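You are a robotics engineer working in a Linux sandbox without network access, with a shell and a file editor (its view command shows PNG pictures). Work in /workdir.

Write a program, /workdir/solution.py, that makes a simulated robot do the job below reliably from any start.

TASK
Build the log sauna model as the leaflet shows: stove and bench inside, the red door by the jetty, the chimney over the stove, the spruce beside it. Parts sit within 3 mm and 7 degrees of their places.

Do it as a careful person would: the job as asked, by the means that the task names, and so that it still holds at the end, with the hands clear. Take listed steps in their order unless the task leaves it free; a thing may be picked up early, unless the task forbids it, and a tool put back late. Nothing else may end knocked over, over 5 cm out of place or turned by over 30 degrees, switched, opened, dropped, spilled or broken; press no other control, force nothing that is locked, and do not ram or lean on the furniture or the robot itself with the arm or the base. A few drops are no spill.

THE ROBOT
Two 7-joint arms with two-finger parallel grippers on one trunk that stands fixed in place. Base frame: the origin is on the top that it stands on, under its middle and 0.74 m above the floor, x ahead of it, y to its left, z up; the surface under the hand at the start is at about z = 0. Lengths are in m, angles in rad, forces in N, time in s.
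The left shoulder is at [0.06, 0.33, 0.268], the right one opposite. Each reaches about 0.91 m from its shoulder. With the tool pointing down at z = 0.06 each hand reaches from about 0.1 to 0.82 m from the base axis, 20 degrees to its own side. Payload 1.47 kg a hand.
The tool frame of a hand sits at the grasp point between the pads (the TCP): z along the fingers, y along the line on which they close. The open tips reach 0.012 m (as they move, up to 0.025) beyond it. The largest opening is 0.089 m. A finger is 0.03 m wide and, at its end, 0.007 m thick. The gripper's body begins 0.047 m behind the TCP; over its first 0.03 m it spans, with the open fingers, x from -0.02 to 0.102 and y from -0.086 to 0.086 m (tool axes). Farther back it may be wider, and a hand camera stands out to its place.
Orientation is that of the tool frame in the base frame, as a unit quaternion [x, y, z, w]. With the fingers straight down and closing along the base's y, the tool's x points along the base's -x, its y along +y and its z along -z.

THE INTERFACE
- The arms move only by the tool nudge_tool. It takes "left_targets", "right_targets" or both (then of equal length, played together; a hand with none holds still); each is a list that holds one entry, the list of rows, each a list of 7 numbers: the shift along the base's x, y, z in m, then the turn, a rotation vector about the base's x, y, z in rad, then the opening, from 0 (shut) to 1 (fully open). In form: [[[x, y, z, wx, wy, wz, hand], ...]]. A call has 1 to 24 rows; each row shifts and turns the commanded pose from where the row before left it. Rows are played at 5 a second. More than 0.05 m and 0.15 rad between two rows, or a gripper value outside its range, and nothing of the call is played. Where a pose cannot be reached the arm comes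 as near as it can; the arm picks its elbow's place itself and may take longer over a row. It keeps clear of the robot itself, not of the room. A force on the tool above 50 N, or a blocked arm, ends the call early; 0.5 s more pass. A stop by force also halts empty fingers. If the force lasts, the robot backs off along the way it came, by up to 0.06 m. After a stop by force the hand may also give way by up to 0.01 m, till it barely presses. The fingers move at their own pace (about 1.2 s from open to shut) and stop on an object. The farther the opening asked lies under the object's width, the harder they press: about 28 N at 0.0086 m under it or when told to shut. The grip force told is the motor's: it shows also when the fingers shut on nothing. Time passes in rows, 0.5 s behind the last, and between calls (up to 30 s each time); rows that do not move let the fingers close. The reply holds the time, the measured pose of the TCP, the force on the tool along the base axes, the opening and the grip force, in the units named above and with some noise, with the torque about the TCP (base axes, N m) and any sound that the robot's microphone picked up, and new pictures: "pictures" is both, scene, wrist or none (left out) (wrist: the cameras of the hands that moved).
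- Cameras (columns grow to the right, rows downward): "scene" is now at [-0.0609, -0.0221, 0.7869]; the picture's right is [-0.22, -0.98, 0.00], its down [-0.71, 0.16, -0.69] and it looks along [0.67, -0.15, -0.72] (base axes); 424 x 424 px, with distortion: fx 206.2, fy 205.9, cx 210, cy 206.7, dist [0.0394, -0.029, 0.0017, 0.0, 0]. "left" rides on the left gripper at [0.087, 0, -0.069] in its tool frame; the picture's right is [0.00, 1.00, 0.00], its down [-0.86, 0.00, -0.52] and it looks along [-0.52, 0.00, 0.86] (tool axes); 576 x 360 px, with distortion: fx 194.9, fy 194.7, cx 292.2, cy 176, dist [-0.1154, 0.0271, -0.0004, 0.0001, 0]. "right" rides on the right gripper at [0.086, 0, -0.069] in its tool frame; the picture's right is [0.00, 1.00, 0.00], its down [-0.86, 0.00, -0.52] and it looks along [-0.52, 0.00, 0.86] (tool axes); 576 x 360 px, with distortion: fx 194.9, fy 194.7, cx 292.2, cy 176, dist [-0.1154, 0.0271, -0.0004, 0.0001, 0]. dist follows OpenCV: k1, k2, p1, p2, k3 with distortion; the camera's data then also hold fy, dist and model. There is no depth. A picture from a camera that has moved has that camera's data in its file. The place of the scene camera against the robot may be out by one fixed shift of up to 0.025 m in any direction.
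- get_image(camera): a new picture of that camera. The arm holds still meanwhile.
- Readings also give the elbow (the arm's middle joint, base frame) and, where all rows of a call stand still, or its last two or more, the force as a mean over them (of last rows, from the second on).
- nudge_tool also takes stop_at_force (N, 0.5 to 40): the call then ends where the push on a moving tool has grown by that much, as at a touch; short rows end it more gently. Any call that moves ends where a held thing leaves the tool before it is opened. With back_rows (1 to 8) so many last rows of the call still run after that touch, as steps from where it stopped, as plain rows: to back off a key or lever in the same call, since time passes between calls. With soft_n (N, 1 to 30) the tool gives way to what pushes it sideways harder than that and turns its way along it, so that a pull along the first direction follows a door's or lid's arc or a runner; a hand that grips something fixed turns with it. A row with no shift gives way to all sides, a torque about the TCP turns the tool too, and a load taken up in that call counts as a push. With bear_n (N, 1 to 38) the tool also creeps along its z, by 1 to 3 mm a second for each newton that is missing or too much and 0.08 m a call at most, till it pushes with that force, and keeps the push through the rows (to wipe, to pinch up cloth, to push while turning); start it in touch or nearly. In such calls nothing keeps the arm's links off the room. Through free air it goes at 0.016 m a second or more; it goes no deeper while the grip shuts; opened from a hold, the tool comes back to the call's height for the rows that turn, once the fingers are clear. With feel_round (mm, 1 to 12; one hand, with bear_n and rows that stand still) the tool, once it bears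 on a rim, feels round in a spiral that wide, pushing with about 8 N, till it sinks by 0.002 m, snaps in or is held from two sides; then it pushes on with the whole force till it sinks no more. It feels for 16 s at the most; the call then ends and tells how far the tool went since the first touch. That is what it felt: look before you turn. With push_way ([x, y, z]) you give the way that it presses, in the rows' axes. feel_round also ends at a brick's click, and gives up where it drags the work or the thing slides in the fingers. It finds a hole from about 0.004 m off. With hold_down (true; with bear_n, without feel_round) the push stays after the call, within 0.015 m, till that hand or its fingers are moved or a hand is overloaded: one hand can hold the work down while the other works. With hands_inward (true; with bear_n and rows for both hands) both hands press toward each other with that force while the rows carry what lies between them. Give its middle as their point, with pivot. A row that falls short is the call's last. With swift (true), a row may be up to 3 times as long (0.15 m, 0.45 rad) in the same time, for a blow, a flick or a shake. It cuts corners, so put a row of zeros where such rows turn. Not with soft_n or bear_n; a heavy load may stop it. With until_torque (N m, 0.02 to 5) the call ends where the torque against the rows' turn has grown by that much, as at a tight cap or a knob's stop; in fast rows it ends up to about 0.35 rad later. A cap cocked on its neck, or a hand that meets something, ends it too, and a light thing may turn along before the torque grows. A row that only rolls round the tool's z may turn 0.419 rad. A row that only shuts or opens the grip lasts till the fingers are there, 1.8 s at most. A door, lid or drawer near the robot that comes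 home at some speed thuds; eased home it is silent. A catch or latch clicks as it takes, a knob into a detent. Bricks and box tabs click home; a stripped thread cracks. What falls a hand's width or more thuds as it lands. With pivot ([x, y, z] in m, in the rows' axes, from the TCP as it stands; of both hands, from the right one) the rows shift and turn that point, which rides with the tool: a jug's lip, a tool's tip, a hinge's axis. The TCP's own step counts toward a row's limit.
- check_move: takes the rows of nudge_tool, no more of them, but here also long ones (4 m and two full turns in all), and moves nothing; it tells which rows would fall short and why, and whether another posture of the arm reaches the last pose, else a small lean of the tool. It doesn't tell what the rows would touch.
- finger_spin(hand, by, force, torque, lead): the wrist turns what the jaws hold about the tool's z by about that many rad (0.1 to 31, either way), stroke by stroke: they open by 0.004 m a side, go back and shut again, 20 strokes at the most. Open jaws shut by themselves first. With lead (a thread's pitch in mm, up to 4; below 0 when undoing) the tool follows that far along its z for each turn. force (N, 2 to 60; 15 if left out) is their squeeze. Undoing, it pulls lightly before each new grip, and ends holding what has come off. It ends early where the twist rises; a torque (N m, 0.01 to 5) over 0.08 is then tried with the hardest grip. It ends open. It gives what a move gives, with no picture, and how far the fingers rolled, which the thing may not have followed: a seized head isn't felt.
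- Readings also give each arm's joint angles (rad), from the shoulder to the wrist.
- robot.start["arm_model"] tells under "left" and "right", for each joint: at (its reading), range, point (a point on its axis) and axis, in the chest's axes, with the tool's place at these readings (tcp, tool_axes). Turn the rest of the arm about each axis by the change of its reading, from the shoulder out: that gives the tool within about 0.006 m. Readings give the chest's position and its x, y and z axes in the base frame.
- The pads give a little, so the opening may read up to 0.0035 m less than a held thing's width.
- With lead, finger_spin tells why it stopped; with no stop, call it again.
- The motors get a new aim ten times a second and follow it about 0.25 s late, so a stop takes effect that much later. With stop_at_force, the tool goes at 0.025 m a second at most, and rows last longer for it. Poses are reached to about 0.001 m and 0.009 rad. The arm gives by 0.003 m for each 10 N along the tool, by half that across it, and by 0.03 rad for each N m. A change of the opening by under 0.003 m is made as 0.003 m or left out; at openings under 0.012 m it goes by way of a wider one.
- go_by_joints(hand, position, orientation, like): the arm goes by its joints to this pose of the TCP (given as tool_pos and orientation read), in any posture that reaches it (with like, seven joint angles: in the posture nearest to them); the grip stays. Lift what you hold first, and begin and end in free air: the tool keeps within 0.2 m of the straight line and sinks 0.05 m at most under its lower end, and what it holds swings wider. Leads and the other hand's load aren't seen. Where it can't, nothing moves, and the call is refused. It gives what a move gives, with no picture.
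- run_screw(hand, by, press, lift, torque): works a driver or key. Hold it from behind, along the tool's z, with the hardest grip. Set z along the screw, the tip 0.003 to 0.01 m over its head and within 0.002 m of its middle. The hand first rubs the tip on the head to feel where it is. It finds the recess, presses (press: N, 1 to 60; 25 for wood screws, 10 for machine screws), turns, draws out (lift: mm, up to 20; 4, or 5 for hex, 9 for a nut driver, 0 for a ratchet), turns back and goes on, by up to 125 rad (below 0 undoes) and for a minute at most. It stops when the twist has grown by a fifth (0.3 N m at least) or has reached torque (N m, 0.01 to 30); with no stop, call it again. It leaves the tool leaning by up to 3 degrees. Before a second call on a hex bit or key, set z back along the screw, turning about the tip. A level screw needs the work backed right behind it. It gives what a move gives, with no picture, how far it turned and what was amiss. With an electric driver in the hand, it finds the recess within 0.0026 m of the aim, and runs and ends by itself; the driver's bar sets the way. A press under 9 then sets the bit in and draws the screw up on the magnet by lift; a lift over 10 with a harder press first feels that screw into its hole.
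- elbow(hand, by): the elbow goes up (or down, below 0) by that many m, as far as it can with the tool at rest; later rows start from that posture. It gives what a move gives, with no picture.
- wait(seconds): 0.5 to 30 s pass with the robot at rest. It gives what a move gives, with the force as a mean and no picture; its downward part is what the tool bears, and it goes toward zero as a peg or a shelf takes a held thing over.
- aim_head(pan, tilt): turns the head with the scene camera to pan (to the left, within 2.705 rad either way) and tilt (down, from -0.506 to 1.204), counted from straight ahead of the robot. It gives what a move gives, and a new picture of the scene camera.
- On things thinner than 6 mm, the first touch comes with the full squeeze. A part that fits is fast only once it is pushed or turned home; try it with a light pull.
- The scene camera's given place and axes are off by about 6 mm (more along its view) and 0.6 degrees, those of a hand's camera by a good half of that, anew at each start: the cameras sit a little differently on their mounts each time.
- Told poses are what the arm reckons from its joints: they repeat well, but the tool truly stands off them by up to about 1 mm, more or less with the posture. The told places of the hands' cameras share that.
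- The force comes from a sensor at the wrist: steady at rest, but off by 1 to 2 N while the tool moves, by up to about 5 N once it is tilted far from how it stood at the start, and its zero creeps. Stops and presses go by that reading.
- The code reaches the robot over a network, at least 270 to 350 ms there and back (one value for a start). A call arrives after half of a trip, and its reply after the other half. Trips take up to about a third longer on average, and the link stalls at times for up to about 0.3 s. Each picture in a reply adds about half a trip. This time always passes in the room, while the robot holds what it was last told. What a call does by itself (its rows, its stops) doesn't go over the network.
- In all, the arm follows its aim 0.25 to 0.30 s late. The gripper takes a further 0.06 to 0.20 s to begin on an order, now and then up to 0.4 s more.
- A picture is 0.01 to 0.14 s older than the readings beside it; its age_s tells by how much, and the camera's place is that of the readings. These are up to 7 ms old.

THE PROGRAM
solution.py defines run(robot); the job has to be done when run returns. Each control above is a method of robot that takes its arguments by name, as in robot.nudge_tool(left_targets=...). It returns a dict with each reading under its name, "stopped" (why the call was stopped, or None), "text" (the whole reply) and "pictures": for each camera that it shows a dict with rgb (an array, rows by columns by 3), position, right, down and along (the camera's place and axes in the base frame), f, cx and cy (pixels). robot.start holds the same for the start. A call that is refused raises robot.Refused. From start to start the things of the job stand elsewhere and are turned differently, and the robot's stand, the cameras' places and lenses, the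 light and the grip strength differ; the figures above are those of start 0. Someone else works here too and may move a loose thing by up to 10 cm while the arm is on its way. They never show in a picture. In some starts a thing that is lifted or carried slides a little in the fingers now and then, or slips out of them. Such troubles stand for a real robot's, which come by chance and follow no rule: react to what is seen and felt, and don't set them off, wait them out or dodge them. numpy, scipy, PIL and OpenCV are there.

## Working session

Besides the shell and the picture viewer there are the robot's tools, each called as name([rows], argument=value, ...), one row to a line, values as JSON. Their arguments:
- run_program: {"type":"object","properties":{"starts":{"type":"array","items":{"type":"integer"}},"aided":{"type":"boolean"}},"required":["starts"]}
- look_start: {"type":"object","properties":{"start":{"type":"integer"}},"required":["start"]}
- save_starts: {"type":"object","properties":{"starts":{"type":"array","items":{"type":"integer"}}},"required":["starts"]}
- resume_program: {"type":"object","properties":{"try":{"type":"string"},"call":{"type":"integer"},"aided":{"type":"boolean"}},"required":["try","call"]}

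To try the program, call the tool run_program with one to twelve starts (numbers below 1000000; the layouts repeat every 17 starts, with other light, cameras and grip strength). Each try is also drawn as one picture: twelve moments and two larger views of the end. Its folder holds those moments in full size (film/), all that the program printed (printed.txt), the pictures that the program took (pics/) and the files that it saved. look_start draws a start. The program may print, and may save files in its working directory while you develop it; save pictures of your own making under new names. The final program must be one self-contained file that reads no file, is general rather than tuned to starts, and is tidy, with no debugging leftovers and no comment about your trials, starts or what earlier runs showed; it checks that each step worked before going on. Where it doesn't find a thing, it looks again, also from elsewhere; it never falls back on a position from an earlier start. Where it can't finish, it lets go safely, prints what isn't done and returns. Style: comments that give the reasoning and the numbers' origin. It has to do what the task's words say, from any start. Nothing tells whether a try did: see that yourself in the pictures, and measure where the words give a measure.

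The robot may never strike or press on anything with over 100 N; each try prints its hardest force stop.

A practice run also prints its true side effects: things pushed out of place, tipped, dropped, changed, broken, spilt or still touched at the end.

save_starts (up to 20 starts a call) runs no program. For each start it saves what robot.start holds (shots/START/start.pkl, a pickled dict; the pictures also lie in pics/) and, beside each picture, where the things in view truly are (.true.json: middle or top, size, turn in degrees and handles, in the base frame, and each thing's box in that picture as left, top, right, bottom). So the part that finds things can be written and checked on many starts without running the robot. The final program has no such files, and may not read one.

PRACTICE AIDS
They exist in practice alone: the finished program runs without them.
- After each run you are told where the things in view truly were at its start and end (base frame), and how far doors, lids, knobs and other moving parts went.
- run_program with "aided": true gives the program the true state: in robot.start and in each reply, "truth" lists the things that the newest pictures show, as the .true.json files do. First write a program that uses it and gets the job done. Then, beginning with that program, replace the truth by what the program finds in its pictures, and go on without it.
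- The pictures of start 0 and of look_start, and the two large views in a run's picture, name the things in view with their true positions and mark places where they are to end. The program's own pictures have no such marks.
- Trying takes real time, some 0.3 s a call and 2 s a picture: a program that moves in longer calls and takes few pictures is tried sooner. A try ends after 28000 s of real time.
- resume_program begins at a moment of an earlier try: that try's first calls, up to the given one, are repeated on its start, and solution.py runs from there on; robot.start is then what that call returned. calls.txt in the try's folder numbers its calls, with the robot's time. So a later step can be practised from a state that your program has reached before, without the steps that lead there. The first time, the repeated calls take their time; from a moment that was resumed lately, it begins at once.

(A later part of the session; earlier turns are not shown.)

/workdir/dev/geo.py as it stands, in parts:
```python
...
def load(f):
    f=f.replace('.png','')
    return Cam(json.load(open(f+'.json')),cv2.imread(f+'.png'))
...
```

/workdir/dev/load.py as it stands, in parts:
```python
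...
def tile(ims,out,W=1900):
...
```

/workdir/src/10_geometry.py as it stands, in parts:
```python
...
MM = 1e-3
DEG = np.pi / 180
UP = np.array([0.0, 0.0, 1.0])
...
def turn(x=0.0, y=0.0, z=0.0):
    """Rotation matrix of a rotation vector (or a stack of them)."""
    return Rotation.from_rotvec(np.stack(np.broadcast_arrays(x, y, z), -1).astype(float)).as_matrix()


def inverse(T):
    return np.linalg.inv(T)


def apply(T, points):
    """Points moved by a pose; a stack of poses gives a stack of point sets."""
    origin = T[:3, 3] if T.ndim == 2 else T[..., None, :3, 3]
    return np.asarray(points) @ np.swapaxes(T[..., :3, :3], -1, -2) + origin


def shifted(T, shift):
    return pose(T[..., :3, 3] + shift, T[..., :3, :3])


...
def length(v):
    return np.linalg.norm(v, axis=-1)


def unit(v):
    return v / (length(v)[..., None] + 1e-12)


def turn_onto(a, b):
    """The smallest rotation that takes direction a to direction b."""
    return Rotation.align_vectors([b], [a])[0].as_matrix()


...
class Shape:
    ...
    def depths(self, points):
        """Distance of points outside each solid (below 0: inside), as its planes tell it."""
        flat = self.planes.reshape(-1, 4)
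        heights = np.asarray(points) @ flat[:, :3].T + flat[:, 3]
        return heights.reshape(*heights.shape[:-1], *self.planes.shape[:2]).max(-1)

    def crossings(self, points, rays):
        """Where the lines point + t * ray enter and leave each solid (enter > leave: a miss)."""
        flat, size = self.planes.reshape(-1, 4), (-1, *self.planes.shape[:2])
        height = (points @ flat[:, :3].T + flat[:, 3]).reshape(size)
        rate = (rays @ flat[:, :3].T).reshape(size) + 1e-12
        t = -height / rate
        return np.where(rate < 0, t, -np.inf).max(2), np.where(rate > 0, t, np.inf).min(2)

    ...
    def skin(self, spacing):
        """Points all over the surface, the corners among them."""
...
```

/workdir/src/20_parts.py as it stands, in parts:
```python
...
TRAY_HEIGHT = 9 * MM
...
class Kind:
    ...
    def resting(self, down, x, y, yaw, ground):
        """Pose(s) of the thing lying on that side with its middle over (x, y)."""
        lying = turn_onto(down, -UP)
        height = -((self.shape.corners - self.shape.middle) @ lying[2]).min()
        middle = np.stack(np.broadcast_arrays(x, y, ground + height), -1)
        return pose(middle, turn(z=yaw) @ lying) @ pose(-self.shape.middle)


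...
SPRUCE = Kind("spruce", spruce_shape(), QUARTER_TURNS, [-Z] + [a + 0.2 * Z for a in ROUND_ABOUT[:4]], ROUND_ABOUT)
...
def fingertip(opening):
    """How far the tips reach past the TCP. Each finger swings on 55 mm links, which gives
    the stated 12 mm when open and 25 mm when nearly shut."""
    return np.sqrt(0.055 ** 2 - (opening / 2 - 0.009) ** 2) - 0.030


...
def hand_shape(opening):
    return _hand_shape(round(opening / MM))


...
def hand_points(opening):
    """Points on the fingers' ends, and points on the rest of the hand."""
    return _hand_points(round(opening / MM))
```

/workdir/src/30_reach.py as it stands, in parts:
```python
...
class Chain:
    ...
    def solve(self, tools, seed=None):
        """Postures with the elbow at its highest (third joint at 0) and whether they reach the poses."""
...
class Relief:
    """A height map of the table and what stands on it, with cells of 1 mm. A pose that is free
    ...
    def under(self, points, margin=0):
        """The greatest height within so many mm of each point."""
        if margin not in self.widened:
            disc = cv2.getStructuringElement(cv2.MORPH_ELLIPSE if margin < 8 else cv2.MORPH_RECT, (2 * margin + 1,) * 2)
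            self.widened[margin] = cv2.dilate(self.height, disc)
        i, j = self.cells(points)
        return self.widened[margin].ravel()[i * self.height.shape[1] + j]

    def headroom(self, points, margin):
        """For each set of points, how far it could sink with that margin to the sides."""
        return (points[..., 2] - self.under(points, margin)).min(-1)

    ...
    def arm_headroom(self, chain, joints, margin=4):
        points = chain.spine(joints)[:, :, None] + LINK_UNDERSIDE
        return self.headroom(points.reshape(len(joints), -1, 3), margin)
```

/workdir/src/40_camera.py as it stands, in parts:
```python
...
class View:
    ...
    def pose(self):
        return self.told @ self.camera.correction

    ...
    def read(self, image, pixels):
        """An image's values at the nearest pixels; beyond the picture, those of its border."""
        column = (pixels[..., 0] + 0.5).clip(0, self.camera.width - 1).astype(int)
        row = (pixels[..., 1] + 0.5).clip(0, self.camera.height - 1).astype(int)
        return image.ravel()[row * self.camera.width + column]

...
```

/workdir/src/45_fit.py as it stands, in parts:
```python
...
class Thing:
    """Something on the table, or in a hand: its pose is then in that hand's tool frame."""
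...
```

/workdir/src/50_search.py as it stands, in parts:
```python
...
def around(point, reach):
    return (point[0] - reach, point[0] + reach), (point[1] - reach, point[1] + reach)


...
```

```bash
cd /workdir; cat src/50_search.py; cat src/55_plan.py
```

```text
# ---------------------------------------------------------------------------
# Finding things: by colour first, then by edges
# ---------------------------------------------------------------------------

def painted(view, thing):
    """The number of the thing's solid that shows at each pixel (-1: none)."""
    place = thing.seen_from(view)
    numbers, depths = np.full(view.rgb.shape[:2], -1), np.full(view.rgb.shape[:2], np.inf)
    for number, solid in enumerate(thing.shape.solids):
        corners = apply(place, solid.corners)
        # The lens bends long edges, so the window is taken round points along them.
        pixels = view.camera.project(np.linspace(corners[:, None], corners[None], 5).reshape(-1, 3))
        (u0, v0), (u1, v1) = np.maximum([pixels.min(0) - 2, pixels.max(0) + 3], 0).astype(int)
        window = np.s_[v0:v1, u0:u1]
        planes = solid.planes @ inverse(place)
        rate = view.camera.rays[window] @ planes[:, :3].T + 1e-12
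        enter = np.where(rate < 0, -planes[:, 3] / rate, 0).max(2)
        hit = (enter < np.where(rate > 0, -planes[:, 3] / rate, np.inf).min(2)) & (enter < depths[window])
        numbers[window][hit], depths[window][hit] = number, enter[hit]
    return numbers


def coloured(view, thing):
    """The pixels within the thing's outline, and how like its colour there each of them is."""
    numbers = painted(view, thing)
    likeness = np.zeros(numbers.shape)
    for colour in set(thing.shape.colours):
        where = np.isin(numbers, np.flatnonzero(thing.shape.colours == colour))
        likeness[where] = view.likeness(colour)[where]
    return numbers >= 0, likeness


def grown(mask, pixels):
    return cv2.dilate(mask.astype(np.uint8), None, iterations=pixels) > 0


def ends_first(distances):
    """Weights by the distance from a thing's middle: ends and corners tell most of its place and length."""
    return 0.15 + (distances / distances.max(initial=1e-9)) ** 8


@functools.cache
def probes(kind, side):
    """For a thing on that side: points of it by colour, its main colour, and points round it."""
    def sample(points, count):
        odds = ends_first(length(points - shape.middle))
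        return random.choice(points, count, p=odds / odds.sum())

    if kind is LEAFLET:
        return leaflet_marks(), "print", leaflet_marks()["white"]
    shape, down, lying = kind.shape, kind.downs[side], kind.resting(kind.downs[side], 0, 0, 0, 0)
    random, steps = np.random.default_rng(0), np.linspace(-1, 1, 90) * (1.1 * shape.radius + 10 * MM)
    level = apply(inverse(lying), [(x, y, apply(lying, shape.middle)[2]) for x in steps for y in steps])
    enter, leave = shape.crossings(level, np.tile(down, (len(level), 1)))
    hit = (enter < leave).any(1)
    # Points inside a part show its colour from every side. The flat things are probed on top.
    solid = (leave - enter).argmax(1) if kind.is_part else np.where(enter < leave, enter, np.inf).argmin(1)
    enter, leave, colours = enter[hit, solid[hit]], leave[hit, solid[hit]], shape.colours[solid[hit]]
    points = level[hit] + np.outer(enter + (leave - enter) * random.uniform(0.2, 0.9, len(enter)) * kind.is_part, down)
    names, counts = np.unique(colours, return_counts=True)
    # Small patches get more than their share: they tell the thing's front from its back.
    shares, count = np.sqrt(counts) / np.sqrt(counts).sum(), 30 + round(shape.radius / (2 * MM))
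    own = {name: sample(points[colours == name], round(count * share))
           for name, share in zip(names, shares) if share > 0.15}
    away = cv2.distanceTransform(1 - hit.reshape(90, 90).astype(np.uint8), cv2.DIST_L2, 3).ravel() * np.diff(steps)[0]
    ring = sample(level[np.abs(away - 6 * MM - 0.04 * shape.radius) < 2 * MM + 0.02 * shape.radius], count)
    beside = length(ring[:, None] - level[hit]).argmin(1)
    return own, names[counts.argmax()], ring + np.outer((enter + leave)[beside] / 2, down)


def grid_pitch(kind):
    return 3 * MM + kind.shape.radius / 40


def around(point, reach):
    return (point[0] - reach, point[0] + reach), (point[1] - reach, point[1] + reach)


DEBUG = []
LEAST_SUPPORT, GOOD_SUPPORT = 0.1, 0.55


class Search:
    """Looks for things in some pictures. Pixels that known things account for are left out."""

    def __init__(self, views, known=()):
        self.views, self.known, self.relief = views, [], Relief([])
        self.free = {view: view.open_pixels.copy() for view in views}
        for thing in known:
            self.add(thing)

    def add(self, thing):
        self.known.append(thing)
        self.relief.add(thing)
        for view in self.views:
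            if thing.kind.name == "table":
                # The floor beyond it is as dark as the stove and the roof.
                self.free[view] &= ~grown(painted(view, thing) < 0, 2) | (view.likeness("slate") + view.likeness("iron") < 0.1)
            elif thing.kind not in TRAYS:
                self.free[view] &= ~grown(coloured(view, thing)[1] > 0.2, 1)

    def share(self, points, colour):
        """How like the colour each set of points looks. Near pictures count most, and
        what no picture shows counts as a third."""
        points = points.astype(np.float32)
        some = points[:, ::max(1, points.shape[1] // 2)]
        nearness = np.array([view.read(view.open_pixels, view.project(some)).any(1)
                             / length(some[:, 0] - view.pose[:3, 3]) ** 3 for view in self.views])
        nearness /= nearness.max(0) + 1e-9
        total, weight = np.full(len(points), 0.03), np.full(len(points), 0.1)
        for view, near in zip(self.views, nearness):
            chosen = np.flatnonzero(near > 0.25)
            pixels = view.project(points[chosen])
            free = view.read(self.free[view], pixels)
            total[chosen] += near[chosen] * np.where(free, view.read(view.likeness(colour), pixels), 0.1).mean(1)
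            weight[chosen] += near[chosen] * np.where(free, 1, 0.3).mean(1)
        return total / weight

    def colour_match(self, kind, side, places, thinned=1):
        own, main, around = probes(kind, side)
        match = sum(len(points) * self.share(apply(places, points[::thinned]), colour)
                    for colour, points in own.items()) / sum(map(len, own.values()))
        return match - 0.7 * self.share(apply(places, around[::thinned]), main)

    def grid(self, kind, side, area):
        """Of the poses on that side all over the area, those that fit the colours best at a first glance."""
        shape, down, pitch = kind.shape, kind.downs[side], grid_pitch(kind)
        x, y = (grid.ravel() for grid in np.meshgrid(*(np.arange(low, high, pitch) for low, high in area)))
        ground = self.relief.under(np.c_[x, y]) * kind.is_part
        if kind.is_part:
            middles = apply(kind.resting(down, x, y, 0, ground), shape.middle[None])
            shares = self.share(middles, probes(kind, side)[1])
            likely = np.argsort(-shares)[:np.clip((shares > 0.6 * shares.max()).sum(), 100, 2000)]
            x, y, ground = x[likely], y[likely], ground[likely]
        alike = np.isclose(kind.symmetries[:, :3, :3] @ down @ down, 1).sum()
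        yaws = np.arange(0, 2 * np.pi / alike, 1.5 * pitch / shape.radius)
        places = kind.resting(down, x[:, None], y[:, None], yaws, ground[:, None]).reshape(-1, 4, 4)
        matches = [self.colour_match(kind, side, some, 4) for some in np.array_split(places, len(places) // 20000 + 1)]
        return places[np.argsort(-np.concatenate(matches))[:3000]]

    def guesses(self, kind, side, area, count):
        """So many different poses on that side that fit the colours well, each bettered by random steps."""
        places = self.grid(kind, side, area)
        middle, random = pose(kind.shape.middle), np.random.default_rng(0)
        places = places[np.argsort(-self.colour_match(kind, side, places))] @ middle
        spread = grid_pitch(kind) * np.array([0.5, 0.5, 0, 0, 0, 1 / kind.shape.radius])
        for _ in range(count):
            best = places[0]
            for scale in (2.5, 1.5, 0.8, 0.4):
                tries = twisted(best, np.r_[[np.zeros(6)], random.normal(size=(100, 6)) * spread * scale])
                matches = self.colour_match(kind, side, tries @ inverse(middle))
                best = tries[matches.argmax()]
            yield matches.max(), best @ inverse(middle)
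            others = inverse(places[0]) @ places
            aside = length(others[:, :3, 3] / np.minimum(kind.shape.high - kind.shape.low, 0.1)) > 0.7
            turned = np.abs(np.diagonal(others, axis1=1, axis2=2)).min(1) < np.cos(20 * DEG)
            places = places[aside | turned]
            if not len(places):
                break

    def variants(self, kind, place):
        """Poses that colours hardly tell from this one: end for end, and leaning on what lies under it."""
        places, middle = [place], pose(kind.shape.middle)
        if kind.is_part and len(kind.symmetries) != 4:
            places.append(twisted(place @ middle, [0, 0, 0, 0, 0, np.pi]) @ inverse(middle))
        if kind.is_part and np.ptp(self.relief.under(apply(place, kind.shape.corners))) > 3 * MM:
            for flat, pivot in itertools.product(list(places), (X, -X, Y, -Y)):
                leaning = self.relief.let_down(kind.shape, flat, 0.1 * kind.shape.radius * pivot)
                if min(gap(leaning, other)[1] for other in places) > 2 * DEG:
                    places.append(leaning)
        return places

    def nearest_views(self, thing, count=5):
        points = apply(thing.pose, thing.shape.edges.point[::20])
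        worth = np.array([(view.read(view.open_pixels, view.project(points)) / length(points - view.pose[:3, 3]) ** 2).sum()
                          for view in self.views])
        return [self.views[k] for k in np.argsort(-worth)[:count] if worth[k] > 0.15 * worth.max()]

    def colour_support(self, thing):
        """How well its colours fill the thing's outline, less a part of how much they spill over it."""
        sums = np.zeros((2, 2))
        for view in self.nearest_views(thing):
            (outline, likeness), free = coloured(view, thing), self.free[view]
            zones = ((outline & view.open_pixels, np.where(free, likeness, 0.3)),
                     (free & grown(outline, 3) & ~grown(outline, 1), view.likeness(probes(thing.kind, 0)[1])))
            for k, (zone, values) in enumerate(zones):
                weights = ends_first(length(np.argwhere(zone)[:, ::-1] - view.project(thing.middle)))
                sums[k] += weights @ values[zone], weights.sum()
        inside, outside = sums[:, 0] / (sums[:, 1] + 1e-9)
        return inside - 0.6 * outside

    def support(self, thing, lean=0.3):
        """Fit the thing to the edges, and tell how well edges and colours then speak for it (up to 1)."""
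        doubts = {thing: doubt(5, 1, lean, 5) if thing.kind.is_part else doubt(8, 0.001, 0.001, 3)}
        reaches = (9, 7, 5, 4, 3, 2, 1.5, 1.5)[0 if thing.shape.radius > 0.1 else 2:]
        edges = refine(doubts, self.nearest_views(thing), self.known, reaches=reaches)[thing]
        # A part neither floats nor sinks into what it lies on.
        points = apply(thing.pose, thing.shape.skin(4 * MM))
        afloat = np.percentile(points[:, 2] - self.relief.under(points), 1) * thing.kind.is_part
        edges /= 1 + (afloat / (4 * MM)) ** 4
        return edges * self.colour_support(thing) if edges > 0.15 else 0.0

    def candidates(self, kind, area, tries):
        """Things fitted to the edges from the best guesses on each side, with their support."""
        guesses = [guess for side in range(len(kind.downs)) for guess in self.guesses(kind, side, area, tries)]
        least = max(match for match, _ in guesses) - 0.35
        things = [Thing(kind, variant) for match, place in guesses if match >= least
                  for variant in self.variants(kind, place)]
        return {thing: self.support(thing) for thing in things}

    def bettered(self, thing, support):
        """The best of a doubtful fit and of fits begun near it, on all sides, with its support."""
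        supports, random = {thing: support}, np.random.default_rng(0)
        if support < GOOD_SUPPORT and thing.shape.radius < 0.1:
            supports |= self.candidates(thing.kind, around(thing.middle, 10 * MM), 3 if len(thing.kind.downs) < 4 else 1)
        middle, size = pose(thing.shape.middle), thing.shape.high - thing.shape.low
        for _ in range(int(support < GOOD_SUPPORT) + int(support < 0.7)):
            best = max(supports, key=supports.get)
            shifts = random.normal(size=(4, 3)) * (MM + np.minimum(size / 15, 8 * MM)) @ best.pose[:3, :3].T * [1, 1, 0]
            turns = np.outer(random.normal(size=4), UP) * 6 * MM / thing.shape.radius
            places = twisted(best.pose @ middle, np.c_[shifts, turns]) @ inverse(middle)
            if thing.kind.is_part:
                places[::2] = [self.relief.let_down(thing.shape, place, 0) for place in places[::2]]
            supports |= {other: self.support(other) for other in (Thing(thing.kind, place) for place in places)}
        return max(supports.items(), key=lambda item: item[1])

    def find(self, wanted, area):
        """Things of the kinds that are listed, within the area ((x from, to), (y from, to)). The best
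        supported one is taken first, since a part of a log or a gable looks much like another part."""
        found, wanted = [], list(wanted)
        for _ in range(len(wanted)):
            # Each round sees more clearly, with more of the pictures accounted for.
            supports = {}
            for kind in dict.fromkeys(wanted):
                supports |= self.candidates(kind, area, wanted.count(kind) + 3)
            ranked = sorted(supports.items(), key=lambda item: -item[1])
            good = [item for item in ranked if item[1] > GOOD_SUPPORT]
            if not good:
                good = [max((self.bettered(*item) for item in ranked[:2]), key=lambda item: item[1])]
            if good[0][1] < LEAST_SUPPORT:
                break
            for thing, support in good:
                if thing.kind in wanted and all(other.shape.depths(apply(inverse(other.pose), thing.middle)).min() > 5 * MM
                                                for other in found):
                    thing, thing.support = self.bettered(thing, support) if support > GOOD_SUPPORT else (thing, support)
                    DEBUG.append([(thing.support, thing)])
                    found.append(thing)
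                    wanted.remove(thing.kind)
                    self.add(thing)
            if not wanted:
                break
        return found

    def find_table(self, middle):
        """The table's top: the hull of the large white patches at its level."""
        x, y = np.meshgrid(np.arange(-0.35, 0.5, 0.004) + middle[0], np.arange(-0.9, 0.9, 0.004) + middle[1])
        points = np.dstack([x, y, 0 * x]).reshape(-1, 3)
        white = (self.share(points[:, None], "white") > 0.5).reshape(x.shape).astype(np.uint8)
        _, patches, stats, _ = cv2.connectedComponentsWithStats(cv2.morphologyEx(white, cv2.MORPH_OPEN, np.ones((4, 4))))
        top = points[((patches > 0) & (stats[patches, cv2.CC_STAT_AREA] > 400)).ravel(), :2] / MM
        outline = cv2.approxPolyDP(cv2.convexHull(top.astype(np.float32)), 4, True)[:, 0]
        table = Thing(Kind("table", Shape([prism(outline, -1, 0, "white", axis=2)]), [], [-Z]), np.eye(4))
        self.add(table)
        return table


# ---------------------------------------------------------------------------
# Grips, and chains of them that take a part from where it lies to its place
# ---------------------------------------------------------------------------

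# Ways to come at a part or to leave it: the play of each jaw and the room outside it (mm), and a cost.
JAW_PLAYS = ((7, 4, 0.0), (4, 3, 0.6), (2.5, 2, 1.5), (1.5, 1, 4.0))
HOVER = 0.045           # the hand stops this far above a grip or a place, to look
REGRIP_COST = 5.0       # setting a part down on the way is worth this much of a tight or slanted grip


@functools.cache
def grips(kind):
    """Grips on a part: the tool's pose in the part's frame, the width between the jaws, a cost, and
    a number shared by those that come from the same direction."""
    shape, rows = kind.shape, []
    steps = np.arange(-shape.radius, shape.radius, MM)
    for number, axis in enumerate(kind.grip_axes):
        start = -Z if abs(axis[2]) < 0.5 else X
        cells = shape.middle + np.reshape(steps[:, None, None] * start + steps[:, None] * np.cross(axis, start), (-1, 3))
        enter, leave = shape.crossings(cells, np.tile(axis, (len(cells), 1)))
        hit = enter < leave
        near, far = np.where(hit, enter, np.inf).min(1), np.where(hit, leave, -np.inf).max(1)
        cells, near, far = cells[hit.any(1)] - shape.middle, near[hit.any(1)], far[hit.any(1)]
        for step in range(24):
            way = turn(*axis * step * 15 * DEG) @ start
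            side = np.cross(axis, way)
            x, z = cells @ side, cells @ way
            for aside in np.arange(-4, 5) * (10 * MM if np.ptp(x) > 0.06 else 5 * MM):
                lane, wider_lane = np.abs(x - aside) < 16 * MM, np.abs(x - aside) < 18 * MM
                for tip in (z[lane].min() + np.array([6, 9, 12, 16, 21, 28, 36, 45]) * MM if lane.any() else ()):
                    between, about = lane & (z < tip), wider_lane & (z < tip + 2 * MM)
                    low, high = near[between].min(), far[between].max()
                    # The jaws must meet faces or ridges. On a slope they would squeeze the part out.
                    if max(low - near[about].min(), far[about].max() - high) > 0.4 * MM or tip > z[lane].max() + 3 * MM:
                        continue
                    touched = between & (z > tip - 38 * MM) & (near < low + 0.6 * MM) & (far > high - 0.6 * MM)
                    if touched.sum() < 12 or high - low > 0.06:
                        continue
                    lever = length(cells[touched].mean(0) * [1, 1, 0.5])
                    cost = 30 / np.sqrt(touched.sum() + 20) + (lever / 0.03) ** 2 + abs(aside) / 0.05
                    tcp = shape.middle + aside * side + (low + high) / 2 * axis + (tip - fingertip(high - low)) * way
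                    rows += [(pose(tcp, np.transpose([flip * side, flip * axis, way])), high - low, cost,
                              100 * number + 2 * step + (flip > 0)) for flip in (1, -1)]
    return SimpleNamespace(**dict(zip(("tool", "width", "cost", "direction"), map(np.array, zip(*rows)))))


def best_by_direction(kind, costs, count):
    """Numbers of the cheapest possible grips from each direction."""
    direction = grips(kind).direction
    order = np.lexsort((costs, direction))
    rank = np.arange(len(order)) - np.searchsorted(direction[order], direction[order])
    return order[(rank < count) & np.isfinite(costs[order])]


@functools.lru_cache(maxsize=40)
def own_relief(kind, up):
    """The part alone, with this direction of it upward and its middle at the origin, and its pose there."""
    place = pose(rotation=turn_onto(up, UP)) @ pose(-kind.shape.middle)
    return Relief([Thing(kind, place)], around((0, 0), 0.14), floor=-1.0), place


def room_for_hand(kind, chosen, place, relief):
    """For the chosen grips on a part in this pose: the cost of the widest play that
    the surroundings and the part itself leave the jaws (inf: none), and that play."""
    table = grips(kind)
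    own, own_place = own_relief(kind, tuple(place[2, :3].round(2)))
    costs, plays = np.full(len(chosen), np.inf), np.zeros(len(chosen))
    tools, own_tools = ((T @ table.tool[chosen]).astype(np.float32) for T in (place, own_place))
    widths = np.round(table.width[chosen] / MM) * MM
    # Slanted by more than 70 degrees, the hand's body meets the table before the fingers get anywhere.
    open_to_try = tools[:, 2, 2] < -np.cos(70 * DEG)
    for width in np.unique(widths[open_to_try]):
        for play, room, cost in JAW_PLAYS:
            left = np.flatnonzero(open_to_try & (widths == width) & np.isinf(costs))
            opening = width + 2 * play * MM
            pads, rest = hand_points(opening)
            # The tips come forward as the jaws close.
            over_ground = 2 * MM + max(fingertip(width) - fingertip(opening), 0)
            for frames, ground, points, margin, least in (
                    (tools, relief, pads, room, over_ground), (own_tools, own, pads, int(play > 3), 0),
                    (tools, relief, rest, room + 3, 5 * MM), (own_tools, own, rest, 3, 2 * MM)):
                left = left[ground.headroom(apply(frames[left], points), margin) > least]
            costs[left], plays[left] = cost, play * MM
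    return costs, plays


def posture_costs(chain, tools, relief):
    """How awkward it is for an arm to come down onto these poses (inf: it cannot)."""
    costs = np.full(len(tools), np.inf)
    near = np.flatnonzero(length(apply(tools, [[0, 0, -0.22]])[:, 0] - chain.shoulder) < 0.78)
    if len(near):
        joints, reaches = chain.solve(tools[near])
        near, joints = near[reaches], joints[reaches]
    if len(near):
        above, reaches = chain.solve(shifted(tools[near], HOVER * UP), joints)
        clear = relief.arm_headroom(chain, joints)
        to_ends = np.minimum(joints - chain.low, chain.high - joints)
        slant = np.arccos(np.clip(-tools[near, 2, 2], -1, 1))
        cost = ((slant / (40 * DEG)) ** 2 + (np.maximum(1 - to_ends / 0.3, 0) ** 2).sum(1)
                + np.maximum(1 - clear / 0.025, 0) * 2 + np.maximum(np.abs(above - joints).max(1) - 0.25, 0) * 5)
        costs[near] = np.where(reaches & (clear > 0), cost, np.inf)
    return costs


class Station:
    """A pose of a part, and what it costs each arm to take it or to leave it there with each grip."""

    def __init__(self, kind, place, relief, arms, chosen=None):
        table = grips(kind)
        chosen = np.arange(len(table.cost)) if chosen is None else chosen
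        self.pose, self.plays = place, np.zeros(len(table.cost), np.float32)
        self.costs = np.full((len(arms), len(table.cost)), np.inf, np.float32)
        room, self.plays[chosen] = room_for_hand(kind, chosen, place, relief)
        chosen, room = chosen[np.isfinite(room)], room[np.isfinite(room)]
        for costs, arm in zip(self.costs, arms):
            costs[chosen] = room + arm.reluctance + posture_costs(arm.chain, place @ table.tool[chosen], relief)


def cheapest(stations):
    """For each arm and grip the lowest cost among the stations, and that station's number."""
    costs = np.array([station.costs for station in stations])
    return costs.min(0), costs.argmin(0)


def resting_places(kind, relief, table, arms, avoid):
    """Poses in which a part can be set down on the way: on a few flat and free spots that the arms reach well."""
    spots = np.array([(x, y, 0) for x in np.arange(0.42, 0.66, 0.01) for y in np.arange(-1.0, 0.8, 0.01)])
    spots = spots[table.shape.planes[0, :, :3].dot(spots.T).T.__add__(table.shape.planes[0, :, 3])[:, np.abs(table.shape.planes[0, :, 2]) < 0.5].max(1) < -0.1]
    return spots
```

```bash
cd /workdir; cat dev/load.py dev/t8.py dev/collect.py mk.sh
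```

```text
import glob,pickle,time,sys,os
for _f in sorted(glob.glob('/workdir/src/*.py')): exec(compile(open(_f).read(),_f,'exec'))
np.set_printoptions(precision=3,suppress=True,linewidth=170)
def tile(ims,out,W=1900):
    rows=[];cur=[];x=0
    for im in ims:
        im=im[:,:W]
        if x+im.shape[1]>W: rows.append(cur);cur=[];x=0
        cur.append(im);x+=im.shape[1]
    rows.append(cur); o=[]; W=max(sum(i.shape[1] for i in r) for r in rows)
    for r in rows:
        h=max(i.shape[0] for i in r); a=np.zeros((h,W,3),'u1'); x=0
        for i in r: a[:i.shape[0],x:x+i.shape[1]]=i; x+=i.shape[1]
        o.append(a)
    cv2.imwrite(out,np.vstack(o))
STARTS=(17,18,19,20,22,23,24,26,28,29,32,33)
def data(s,run='010'):
    d=pickle.load(open(f'/workdir/runs/{run}_start{s}/snaps.pkl','rb'))
    cams={h:Camera(d['start']['pictures'][h]) for h in ('left','right')}
    vs=[]
    for x in d['snaps']:
        v=View(cams[x['hand']],x['pic'],x['r'][x['hand']+'_opening']); v.tag=x['tag']; v.hand=x['hand']; v.r=x['r']; vs.append(v)
    return d['start'],cams,vs
def overlay(v,things,sc=2,roi=None,gain=1.2,only=None):
    if roi=='auto':
        uv=np.vstack([v.camera.project(apply(t.seen_from(v),t.shape.corners)) for t in (only or things)]); lo=np.clip(uv.min(0)-8,0,[560,340]).astype(int); hi=np.clip(uv.max(0)+8,lo+10,[575,359]).astype(int)
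    elif roi is None: lo,hi=np.array([0,0]),np.array([576,360])
    else: lo,hi=np.array(roi[:2]),np.array(roi[2:])
    im=np.clip(v.rgb[...,::-1]*gain,0,255); im[~v.open_pixels,2]+=40
    im=cv2.resize(np.clip(im[lo[1]:hi[1],lo[0]:hi[0]],0,255).astype('u1'),None,fx=sc,fy=sc,interpolation=cv2.INTER_CUBIC)
    for t in things:
        i=visible_edges(v,t,things)
        for u in (v.camera.project(apply(t.seen_from(v),t.shape.edges.point[i]))-lo+.5)*sc-.5: cv2.circle(im,tuple(np.round(u*16).astype(int)),int(6+2*min(sc,4)),(255,255,0),-1,cv2.LINE_AA,4)
    return im
def tw(T): return twist_between(np.eye(4),T)*1000
NAMES={'sauna plinth':PLINTH,'door log':DOOR_LOG,'long log':LONG_LOG,'short log':SHORT_LOG,'model gable':GABLE,'model roof':ROOF,'model stove':STOVE,'model sauna bench':BENCH,'model chimney':CHIMNEY,'model spruce':SPRUCE}
def calibrated(s):
    st,cams,vs=data(s)
    t=[t for t in st['truth'] if 'plinth' in t['name']][0]
    P=Thing(PLINTH,PLINTH.resting(-Z,*t['centre'][:2],t['yaw']*DEG,0)); f=f'/workdir/dev/cal{s}.pkl'
    if os.path.exists(f): P.pose,c=pickle.load(open(f,'rb'))
    else:
        c={}
        for h in ('left','right'):
            V=[v for v in vs if v.hand==h and length(v.pose[:3,3]-P.middle)<0.42]
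            if not any(v.tag=='plinth' for v in V): continue
            refine({P:doubt(10,0.001,0.01,3)},V,camera=cams[h],reaches=(12,10,8,6,4))
            refine({P:doubt(10,0.001,0.01,3)},V,camera=cams[h],reaches=(4,3,3,2,2,1.5,1.5)); c[h]=cams[h].correction
        pickle.dump((P.pose,c),open(f,'wb'))
    for h in c: cams[h].correction=c[h]
    return st,cams,[v for v in vs if v.hand in c],P
def true_things(st):
    out=[]
    for t in st['truth']:
        if t.get('tilt') or 'plinth' in t['name']: continue
        k=NAMES[t['name']]; g=0.009 if t['foot_top_z'][0]>0.004 else 0
        out.append(Thing(k,k.resting(-Z,*t['centre'][:2],t['yaw']*DEG,g)))
    return out
def balanced(s):
    st,cams,vs,P=calibrated(s)
    for h in cams:
        hv=[v for v in vs if v.hand==h and v.tag=='high']
        if hv: cams[h].balance(hv[0] if h=='right' else hv[-1])
    return st,cams,vs,P
def show(t): return f"{t.kind.name} {np.round(t.middle*1000).astype(int).tolist()} yaw {np.arctan2(t.pose[1,0],t.pose[0,0])/DEG:.0f} tilt {np.arccos(np.clip(t.pose[2,2],-1,1))/DEG:.0f}"
exec(open('/workdir/dev/load.py').read())
ims=[]
for s in map(int,sys.argv[1:]):
    st,cams,vs,P=balanced(s); print('--',s,show(P))
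    S=Search(vs,[P]); y=P.middle[1]; A=((0.33,0.76),(y-0.6,y+0.48)); T0=time.time(); tb=S.find_table(P.middle); pass
    for ks,area in (([LEAFLET],((0.18,0.32),(y-0.2,y+0.15))),([NARROW_TRAY],((0.45,0.62),(y+0.1,y+0.4))),([WIDE_TRAY],((0.45,0.62),(y-0.45,y-0.15))),([ROOF],A),([LONG_LOG]*6+[GABLE]*2+[SHORT_LOG]*4+[BENCH],A),([SPRUCE],A),([CHIMNEY],A),([STOVE],A)):
        t0=time.time(); DEBUG.clear(); f=S.find(ks,area); print(f'({time.time()-t0:.0f}s)',end='')
        for d in DEBUG:
            t=d[0][1]; k=t.kind; tr=min(st['truth'],key=lambda q:length(t.middle-q['centre'])); e=length(t.middle-tr['centre'])
            if k in(LONG_LOG,SHORT_LOG,GABLE) and e<0.005 and d[0][0]>0.4 and NAMES[tr['name']] in (k,DOOR_LOG) and not tr['tilt'] and abs(t.pose[2,2])>.99: print(f'{d[0][0]:.2f}',end=' '); continue
            if not k.is_part: print(f'[{d[0][0]:.2f}',show(t),end='] '); continue
            print('\n ',f'{d[0][0]:.2f}',show(t),f"| {tr['name']} {e*1000:.0f} y{tr['yaw']:.0f} t{tr['tilt']:.0f}" if e<0.02 else '| ???',end=' ')
    print('\ntime',time.time()-T0)
    ims+=[overlay(v,[t for t in S.known],1) for v in vs if v.tag=='survey'][::3][:3]
tile(ims,f'v/s{sys.argv[1]}.png')
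import pickle, time
def hand_pose(position, yaw, pitch=0.0):
    """Fingers down, camera toward yaw; pitch tilts the fingers toward the camera's side."""
    return pose(position, turn(z=yaw) @ turn(y=-pitch) @ np.diag([1.0, -1, -1]))
def run(robot):
    snaps=[]; t0=time.time()
    arms={s:Arm(robot,s) for s in ('left','right')}
    wall=SimpleNamespace(shape=Shape([prism([(160,0),(160,265),(195,265),(350,0)],-750,450,'x',axis=1),box(300,800,-1100,900,0,90,'x')]),pose=np.eye(4))
    relief=Relief([wall])
    pl=[t for t in robot.start['truth'] if 'plinth' in t['name']][0]['centre']
    truth=[]
    def snap(a,tag):
        r=a.play([np.zeros(6)],pictures='wrist')
        snaps.append(dict(tag=tag,hand=a.side,pic=r['pictures'][a.side],r={k:v for k,v in r.items() if k not in('pictures','text')}))
    def park(a):
        s=1 if a.side=='left' else -1
        a.travel(hand_pose([0.3,s*0.72,0.35],s*1.0),relief)
    def view(a,p,pitch,tag):
        a.asked_opening=(0.089,0.06,0.03)[len(snaps)%3]
        d=p-a.chain.shoulder; d[:2]*=min(1,0.68/length(d[:2])); p=a.chain.shoulder+d
        try: a.travel(hand_pose(p,0.5*np.arctan2(d[1],d[0]),pitch),relief)
        except Trouble as e: print('trouble',e,p); return
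        a.open_to(a.asked_opening)
        snap(a,tag)
    for a in arms.values():
        a.slide(shifted(a.pose,[0,0,max(0,0.34-a.pose[2,3])]))
    park(arms['right'])
    ys=pl[1]+np.array([0.42,0.30,0.18,0.06,-0.06,-0.18,-0.30,-0.40,-0.5])
    for side,high in (('left',(0.45,0.25,0.05)),('right',(-0.15,-0.42,-0.7))):
        a=arms[side]
        for y in high: view(a,np.array([0.52,y,0.33]),0.15,'high')
        for k,y in list(enumerate(ys))[::1 if side=='left' else -1]:
            if (y>0)==(side=='left'):
                view(a,np.array([0.47,y,0.19]) if k%2 else np.array([0.56,y,0.21]),0.0 if k%2 else 0.4,'survey')
        a.open_to(0.089)
        if abs(pl[1]-a.chain.shoulder[1])<0.52:
          for yaw in (-1.7,0,1.7):
            az=np.arctan2(pl[1]-a.chain.shoulder[1],pl[0]-a.chain.shoulder[0])
            try: a.travel(hand_pose([pl[0],pl[1],0.15],yaw+az),relief)
            except Trouble as e: print('trouble',e); continue
            snap(a,'plinth')
        if side=='left': park(a)
    pickle.dump(dict(snaps=snaps,start=robot.start),open('snaps.pkl','wb'))
#!/bin/bash
# mk.sh [extra files]: concatenate the sources (and dev tails) into solution.py
cd /workdir; cat src/*.py "$@" > solution.py; python3 -m py_compile solution.py && wc -l solution.py
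```

View /workdir/start0/pics/000_scene.png

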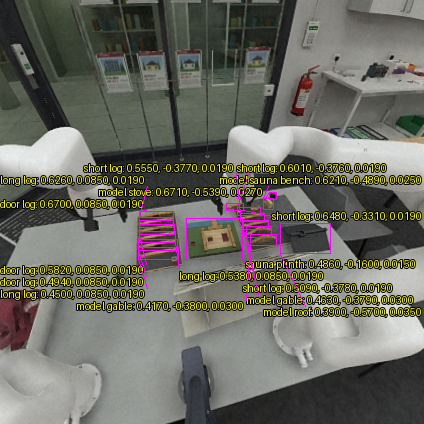

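```bash
cd /workdir; cat >> dev/t8.py <<'EOF'
EOF
python3 - <<'EOF'
s=open('/workdir/dev/t8.py').read()
s=s.replace("    print('\\ntime',time.time()-T0)","    print('\\ntime',time.time()-T0)\n    pickle.dump(([(t.kind.name,t.pose,getattr(t,'support',1)) for t in S.known if t is not tb],tb.shape.corners),open(f'/workdir/dev/world{s}.pkl','wb'))")
s=s.replace("A=((0.33,0.76)","A=((0.29,0.76)")
open('/workdir/dev/t8.py','w').write(s)
EOF
export OMP_NUM_THREADS=1 OPENBLAS_NUM_THREADS=1
(python3 dev/t8.py 17 18 19 20 22 23 > v/a.txt 2>&1 &) ; (python3 dev/t8.py 24 26 28 29 32 33 > v/b.txt 2>&1 &); python3 - <<'EOF'
import pickle
st=pickle.load(open('/workdir/shots/0/start.pkl','rb'))
print(st.keys())
EOF
sed -n 1,30p tr.py
```

```text
dict_keys(['stopped', 'text', 'clock', 'left_tool_pos', 'left_orientation', 'left_force', 'left_wrist_torque', 'left_opening', 'left_finger_force', 'left_joint angles', 'left_elbow', 'right_tool_pos', 'right_orientation', 'right_force', 'right_wrist_torque', 'right_opening', 'right_finger_force', 'right_joint angles', 'right_elbow', 'chest position', 'chest axes', 'head pan, tilt', 'pictures', 'arm_model'])
import json,pickle
def truth(i):
    out=[]
    for c in ['scene','right','left']:
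        d=json.load(open(f'shots/{i}/pics/000_{c}.true.json'))
        for t in d['things']:
            if not any(t['name']==o['name'] and t['centre']==o['centre'] for o in out): out.append(t)
    return out
if __name__=='__main__':
    for i in range(17):
        d=pickle.load(open(f'shots/{i}/start.pkl','rb'))
        print('---',i,d['left_tool_pos'],d['right_tool_pos'])
        for t in sorted(truth(i),key=lambda t:(t['name'],t['centre'][0])):
            ex={k:v for k,v in t.items() if k not in('name','centre','size','yaw','tilt','foot_top_z','box')}
            print(' ',t['name'].replace('model ',''),*t['centre'],'y',int(t['yaw']),('t %d'%t['tilt'] if t['tilt'] else ''),*( t['foot_top_z'] if (t['tilt'] or t['foot_top_z'][0]<.005) else []),ex or '', end=';')
        print()
```

```bash
cd /workdir; cat > src/55_plan.py <<'EOF'
# ---------------------------------------------------------------------------
# Grips, and chains of them that take a part from where it lies to its place
# ---------------------------------------------------------------------------

# Ways to come at a part or to leave it: the play of each jaw and the room outside it (mm), and a cost.
JAW_PLAYS = ((7, 4, 0.0), (4, 3, 0.6), (2.5, 2, 1.5), (1.5, 1, 4.0))
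HOVER = 0.045           # the hand stops this far above a grip or a place, to look
# Costs count a slant of 40 degrees as 1. On that scale:
REGRIP_COST, HANDOVER_COST = 6.0, 12.0


class Grips(SimpleNamespace):
    """A table of grips on a part: the tool's pose in the part's frame, the width between the jaws,
    a cost, and a number shared by the grips that come from the same direction."""

    def __getitem__(self, chosen):
        return Grips(**{name: column[chosen] for name, column in vars(self).items()})

    def best_by_direction(self, costs, count):
        order = np.lexsort((costs, self.direction))
        rank = np.arange(len(order)) - np.searchsorted(self.direction[order], self.direction[order])
        return order[(rank < count) & np.isfinite(costs[order])]


@functools.cache
def all_grips(kind):
    shape, rows = kind.shape, []
    steps = np.arange(-shape.radius, shape.radius, MM)
    for number, axis in enumerate(kind.grip_axes):
        start = -Z if abs(axis[2]) < 0.5 else X
        cells = shape.middle + np.reshape(steps[:, None, None] * start + steps[:, None] * np.cross(axis, start), (-1, 3))
        enter, leave = shape.crossings(cells, np.tile(axis, (len(cells), 1)))
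        hit = enter < leave
        near, far = np.where(hit, enter, np.inf).min(1), np.where(hit, leave, -np.inf).max(1)
        cells, near, far = cells[hit.any(1)] - shape.middle, near[hit.any(1)], far[hit.any(1)]
        for step in range(24):
            way = turn(*axis * step * 15 * DEG) @ start
            side = np.cross(axis, way)
            x, z = cells @ side, cells @ way
            for aside in np.arange(-4, 5) * (10 * MM if np.ptp(x) > 0.06 else 5 * MM):
                lane, wider_lane = np.abs(x - aside) < 16 * MM, np.abs(x - aside) < 18 * MM
                for tip in (z[lane].min() + np.array([6, 9, 12, 16, 21, 28, 36, 45]) * MM if lane.any() else ()):
                    between, about = lane & (z < tip), wider_lane & (z < tip + 2 * MM)
                    low, high = near[between].min(), far[between].max()
                    # The jaws must meet faces or ridges. On a slope they would squeeze the part out.
                    if max(low - near[about].min(), far[about].max() - high) > 0.4 * MM or tip > z[lane].max() + 3 * MM:
                        continue
                    touched = between & (z > tip - 38 * MM) & (near < low + 0.6 * MM) & (far > high - 0.6 * MM)
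                    if touched.sum() < 12 or high - low > 0.06:
                        continue
                    lever = length(cells[touched].mean(0) * [1, 1, 0.5])
                    cost = 30 / np.sqrt(touched.sum() + 20) + (lever / 0.03) ** 2 + abs(aside) / 0.05
                    tcp = shape.middle + aside * side + (low + high) / 2 * axis + (tip - fingertip(high - low)) * way
                    rows += [(pose(tcp, np.transpose([flip * side, flip * axis, way])), high - low, cost,
                              100 * number + 2 * step + (flip > 0)) for flip in (1, -1)]
    return Grips(**dict(zip(("tool", "width", "cost", "direction"), map(np.array, zip(*rows)))))


@functools.lru_cache(maxsize=40)
def own_relief(kind, up):
    """The part alone, with this direction of it upward and its middle at the origin, and its pose there."""
    place = pose(rotation=turn_onto(up, UP)) @ pose(-kind.shape.middle)
    return Relief([Thing(kind, place)], around((0, 0), 0.14), floor=-1.0), place


def room_for_hand(kind, grips, place, relief):
    """For grips on a part in this pose: the cost of the widest play that the
    surroundings and the part itself leave the jaws (inf: none), and that play."""
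    own, own_place = own_relief(kind, tuple(place[2, :3].round(2)))
    costs, plays = np.full(len(grips.tool), np.inf), np.zeros(len(grips.tool))
    tools, own_tools = ((T @ grips.tool).astype(np.float32) for T in (place, own_place))
    widths = np.round(grips.width / MM) * MM
    # Slanted by more than 70 degrees, the hand's body meets the table before the fingers get anywhere.
    worth_trying = tools[:, 2, 2] < -np.cos(70 * DEG)
    for width in np.unique(widths[worth_trying]):
        for play, room, cost in JAW_PLAYS:
            left = np.flatnonzero(worth_trying & (widths == width) & np.isinf(costs))
            opening = width + 2 * play * MM
            pads, rest = hand_points(opening)
            # The tips come forward as the jaws close.
            over_ground = 2 * MM + max(fingertip(width) - fingertip(opening), 0)
            for frames, ground, points, margin, least in (
                    (tools, relief, pads, room, over_ground), (own_tools, own, pads, int(play > 3), 0),
                    (tools, relief, rest, room + 3, 5 * MM), (own_tools, own, rest, 3, 2 * MM)):
                left = left[ground.headroom(apply(frames[left], points), margin) > least]
            costs[left], plays[left] = cost, play * MM
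    return costs, plays


def posture_costs(chain, tools, relief):
    """How awkward it is for an arm to come down onto these poses (inf: it cannot)."""
    costs = np.full(len(tools), np.inf)
    near = np.flatnonzero(length(apply(tools, [[0, 0, -0.22]])[:, 0] - chain.shoulder) < 0.78)
    if len(near):
        joints, reaches = chain.solve(tools[near])
        near, joints = near[reaches], joints[reaches]
    if len(near):
        above, reaches = chain.solve(shifted(tools[near], HOVER * UP), joints)
        clear = relief.arm_headroom(chain, joints)
        to_ends = np.minimum(joints - chain.low, chain.high - joints)
        slant = np.arccos(np.clip(-tools[near, 2, 2], -1, 1))
        cost = ((slant / (40 * DEG)) ** 2 + (np.maximum(1 - to_ends / 0.3, 0) ** 2).sum(1)
                + np.maximum(1 - clear / 0.025, 0) * 2 + np.maximum(np.abs(above - joints).max(1) - 0.25, 0) * 5)
        costs[near] = np.where(reaches & (clear > 0), cost, np.inf)
    return costs


def access_costs(kind, grips, places, relief, arms):
    """What it costs to take a part from each pose, or to leave it there: by pose, arm and grip."""
    costs = np.full((len(places), len(arms), len(grips.tool)), np.inf, np.float32)
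    room = np.array([room_for_hand(kind, grips, place, relief)[0] for place in places]).reshape(costs.shape[::2])
    where, which = np.nonzero(np.isfinite(room))
    for k, arm in enumerate(arms):
        for some in np.array_split(np.arange(len(where)), len(where) // 2000 + 1):
            i, j = where[some], which[some]
            costs[i, k, j] = room[i, j] + arm.reluctance + posture_costs(arm.chain, places[i] @ grips.tool[j], relief)
    return costs


def cheapest(costs):
    return np.unravel_index(costs.argmin(), costs.shape)


def resting_poses(kind, relief, arms):
    """Poses in which a part may be set down on the way: on roomy, flat spots within easy reach."""
    pitch = 4 * MM
    spots = np.dstack(np.meshgrid(np.arange(0.25, 0.85, pitch), np.arange(-1.0, 0.9, pitch)))
    ground = relief.under(spots, 2)
    flat = (cv2.dilate(ground, None) - cv2.erode(ground, None) < MM) & (np.abs(ground - TRAY_HEIGHT / 2) < 6 * MM)
    room = cv2.distanceTransform(flat.astype(np.uint8), cv2.DIST_L2, 5) * pitch
    # The arms are most agile about 0.52 m from their shoulders.
    strains = [np.abs(length(spots - arm.chain.shoulder[:2]) - 0.52) for arm in arms]
    poses = []
    for strain in strains + [np.max(strains, 0)]:
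        best = cheapest(np.where(room > 0.025, 0.3 * strain - np.minimum(room, 0.08), np.inf))
        room[length(spots - spots[best]) < 0.05] = 0
        for down in kind.downs[:1] if kind is SPRUCE else kind.downs:
            poses.extend(kind.resting(down, *spots[best], np.arange(12) * 30 * DEG, ground[best]))
    points = apply(np.array(poses), kind.shape.skin(8 * MM))
    level = relief.under(points, 7).max(1) - relief.under(points).min(1) < MM
    return np.array(poses)[level]


def hands_clear(first, seconds):
    """Which of the second grips leave 4 mm between the two hands, as the one comes and the other goes."""
    clear = seconds.tool[:, :3, 2] @ first.tool[:3, 2] < np.cos(75 * DEG)
    for k in np.flatnonzero(clear):
        for holder, mover in ((first, seconds[k]), (seconds[k], first)):
            points = np.vstack(hand_points(mover.width + 14 * MM))[::3]
            points = np.vstack([points - back * Z for back in (0, 0.015, 0.03)])
            between = inverse(holder.tool) @ mover.tool
            clear[k] = clear[k] and hand_shape(holder.width).depths(apply(between, points)).min() > 4 * MM
    return clear


def meeting_pose(arms, grips, relief):
    """The part's pose in the air in which two arms hold it best with these grips, and its cost."""
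    random = np.random.default_rng(0)
    places = pose(random.uniform([0.42, -0.15, 0.2], [0.6, 0.15, 0.3], (4000, 3)), Rotation.random(4000, 0).as_matrix())
    tools = [places @ grip.tool for grip in grips]
    # Each hand comes from its own side and rather from above.
    inward = (tools[0] - tools[1])[:, :3, 2] @ unit(arms[1].chain.shoulder - arms[0].chain.shoulder)
    fit = (inward > 0.9) & (np.maximum(tools[0][:, 2, 2], tools[1][:, 2, 2]) < -0.2)
    costs = np.where(fit, 0, np.inf)
    for arm, tool, grip in zip(arms, tools, grips):
        for back in (0, 0.1):
            fit = np.isfinite(costs)
            stand = tool[fit] @ pose(-back * Z)
            room = relief.headroom(apply(stand, hand_points(grip.width)[1]), 20)
            costs[fit] += np.where(room > 0.03, posture_costs(arm.chain, stand, relief) / 2, np.inf)
    return places[costs.argmin()], costs.min()


class Move(SimpleNamespace):
    """The next move of a part: an arm takes it (in this frame, one of its symmetries) with a grip,
    perhaps hands it over, and sets it down in a pose, which is final or not. The cost is that of the whole way."""
    handover = None


def plan_direct(part, goals, to_goals, relief, arms):
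    grips = all_grips(part.kind)
    totals = access_costs(part.kind, grips, part.pose[None], relief, arms) + grips.cost + to_goals
    goal, arm, grip = best = cheapest(totals)
    return Move(cost=totals[best], part=part, frame=np.eye(4), arm=arms[arm], grip=grips[grip], place=goals[goal], final=True)


def plan_detour(part, goals, to_goals, relief, arms):
    """The best way with up to three stops, or with a handover, to turn the part over or to change arms."""
    kind, grips = part.kind, all_grips(part.kind)
    from_here = access_costs(kind, grips, part.pose @ kind.symmetries, relief, arms)
    chosen = np.unique(np.concatenate([grips.best_by_direction(grips.cost + costs, 3)
                                       for costs in (0, *from_here.min(0), *to_goals.min(0))]))
    grips, from_here = grips[chosen], from_here[..., chosen]
    rests = resting_poses(kind, relief, arms)
    places = np.concatenate([goals, rests])
    access = np.concatenate([to_goals[..., chosen], access_costs(kind, grips, rests, relief, arms)])
    # Backward from the goal: the cost of finishing from each pose, and from each grip.
    from_place = np.where(np.arange(len(places)) < len(goals), 0, np.inf)
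    for _ in range(4):
        onward = access + from_place[:, None, None]
        from_place[len(goals):] = REGRIP_COST + (access + grips.cost + onward.min(0)).min((1, 2))[len(goals):]
    taking, finishing = from_here.min(0) + grips.cost, onward.min(0)

    def move(cost, first, last):
        place = onward[(slice(None), *last)].argmin()
        return Move(cost=cost, part=part, frame=kind.symmetries[from_here[(slice(None), *first)].argmin()],
                    arm=arms[first[0]], grip=grips[first[1]], place=places[place], final=place < len(goals))

    best = move((taking + finishing).min(), *[cheapest(taking + finishing)] * 2)
    for giver, taker in itertools.permutations(range(len(arms)), 2):
        for first in grips.best_by_direction(taking[giver], 6)[:0] if False else np.argsort(taking[giver])[:60]:
            totals = HANDOVER_COST + taking[giver, first] + grips.cost + finishing[taker]
            seconds = np.argsort(totals)[:min((totals < best.cost - 1).sum(), 100)]
            for second in seconds[hands_clear(grips[first], grips[seconds])][:1]:
                meeting, cost = meeting_pose((arms[giver], arms[taker]), (grips[first], grips[second]), relief)
                if totals[second] + cost / 2 < best.cost:
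                    best = move(totals[second] + cost / 2, (giver, first), (taker, second))
                    best.handover = SimpleNamespace(arm=arms[taker], grip=grips[second], place=meeting)
    return best


def plan(parts, goal, relief_without, arms):
    """The next move that brings one of these like parts to the goal at the least cost (inf: there is none)."""
    kind = parts[0].kind
    goals = goal @ kind.symmetries
    to_goals = access_costs(kind, all_grips(kind), goals, relief_without(*parts), arms)
    best = Move(cost=np.inf)
    for planner, good_enough in ((plan_direct, 4.0), (plan_detour, 4.0 + REGRIP_COST)):
        for part in parts:
            if best.cost > good_enough:
                best = min(best, planner(part, goals, to_goals, relief_without(part), arms), key=lambda move: move.cost)
    return best
EOF
sed -i 's/for first in grips.best_by_direction(taking\[giver\], 6)\[:0\] if False else np.argsort/for first in np.argsort/' src/55_plan.py; cat v/a.txt v/b.txt
```

```text
(no output)
```

```bash
cd /workdir; sleep 200; cat v/a.txt v/b.txt
```

```text
(no output)
```

```bash
cd /workdir; ps aux | grep t8 | head -4; ls -la dev/world*; cat v/a.txt v/b.txt
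```

```text
agent     4696  0.0  0.0   4148  2552 ?        R    22:48   0:00 grep t8
-rw-r--r-- 1 agent agent 4508 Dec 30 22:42 dev/world17.pkl
-rw-r--r-- 1 agent agent 4604 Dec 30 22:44 dev/world18.pkl
-rw-r--r-- 1 agent agent 4556 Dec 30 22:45 dev/world19.pkl
-rw-r--r-- 1 agent agent 4412 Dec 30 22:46 dev/world20.pkl
-rw-r--r-- 1 agent agent 4556 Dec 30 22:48 dev/world22.pkl
-rw-r--r-- 1 agent agent 4556 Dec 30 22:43 dev/world24.pkl
-rw-r--r-- 1 agent agent 4556 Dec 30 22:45 dev/world26.pkl
-rw-r--r-- 1 agent agent 4460 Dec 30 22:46 dev/world28.pkl
-rw-r--r-- 1 agent agent 4556 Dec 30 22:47 dev/world29.pkl
-rw-r--r-- 1 agent agent 4508 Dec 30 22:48 dev/world32.pkl
```

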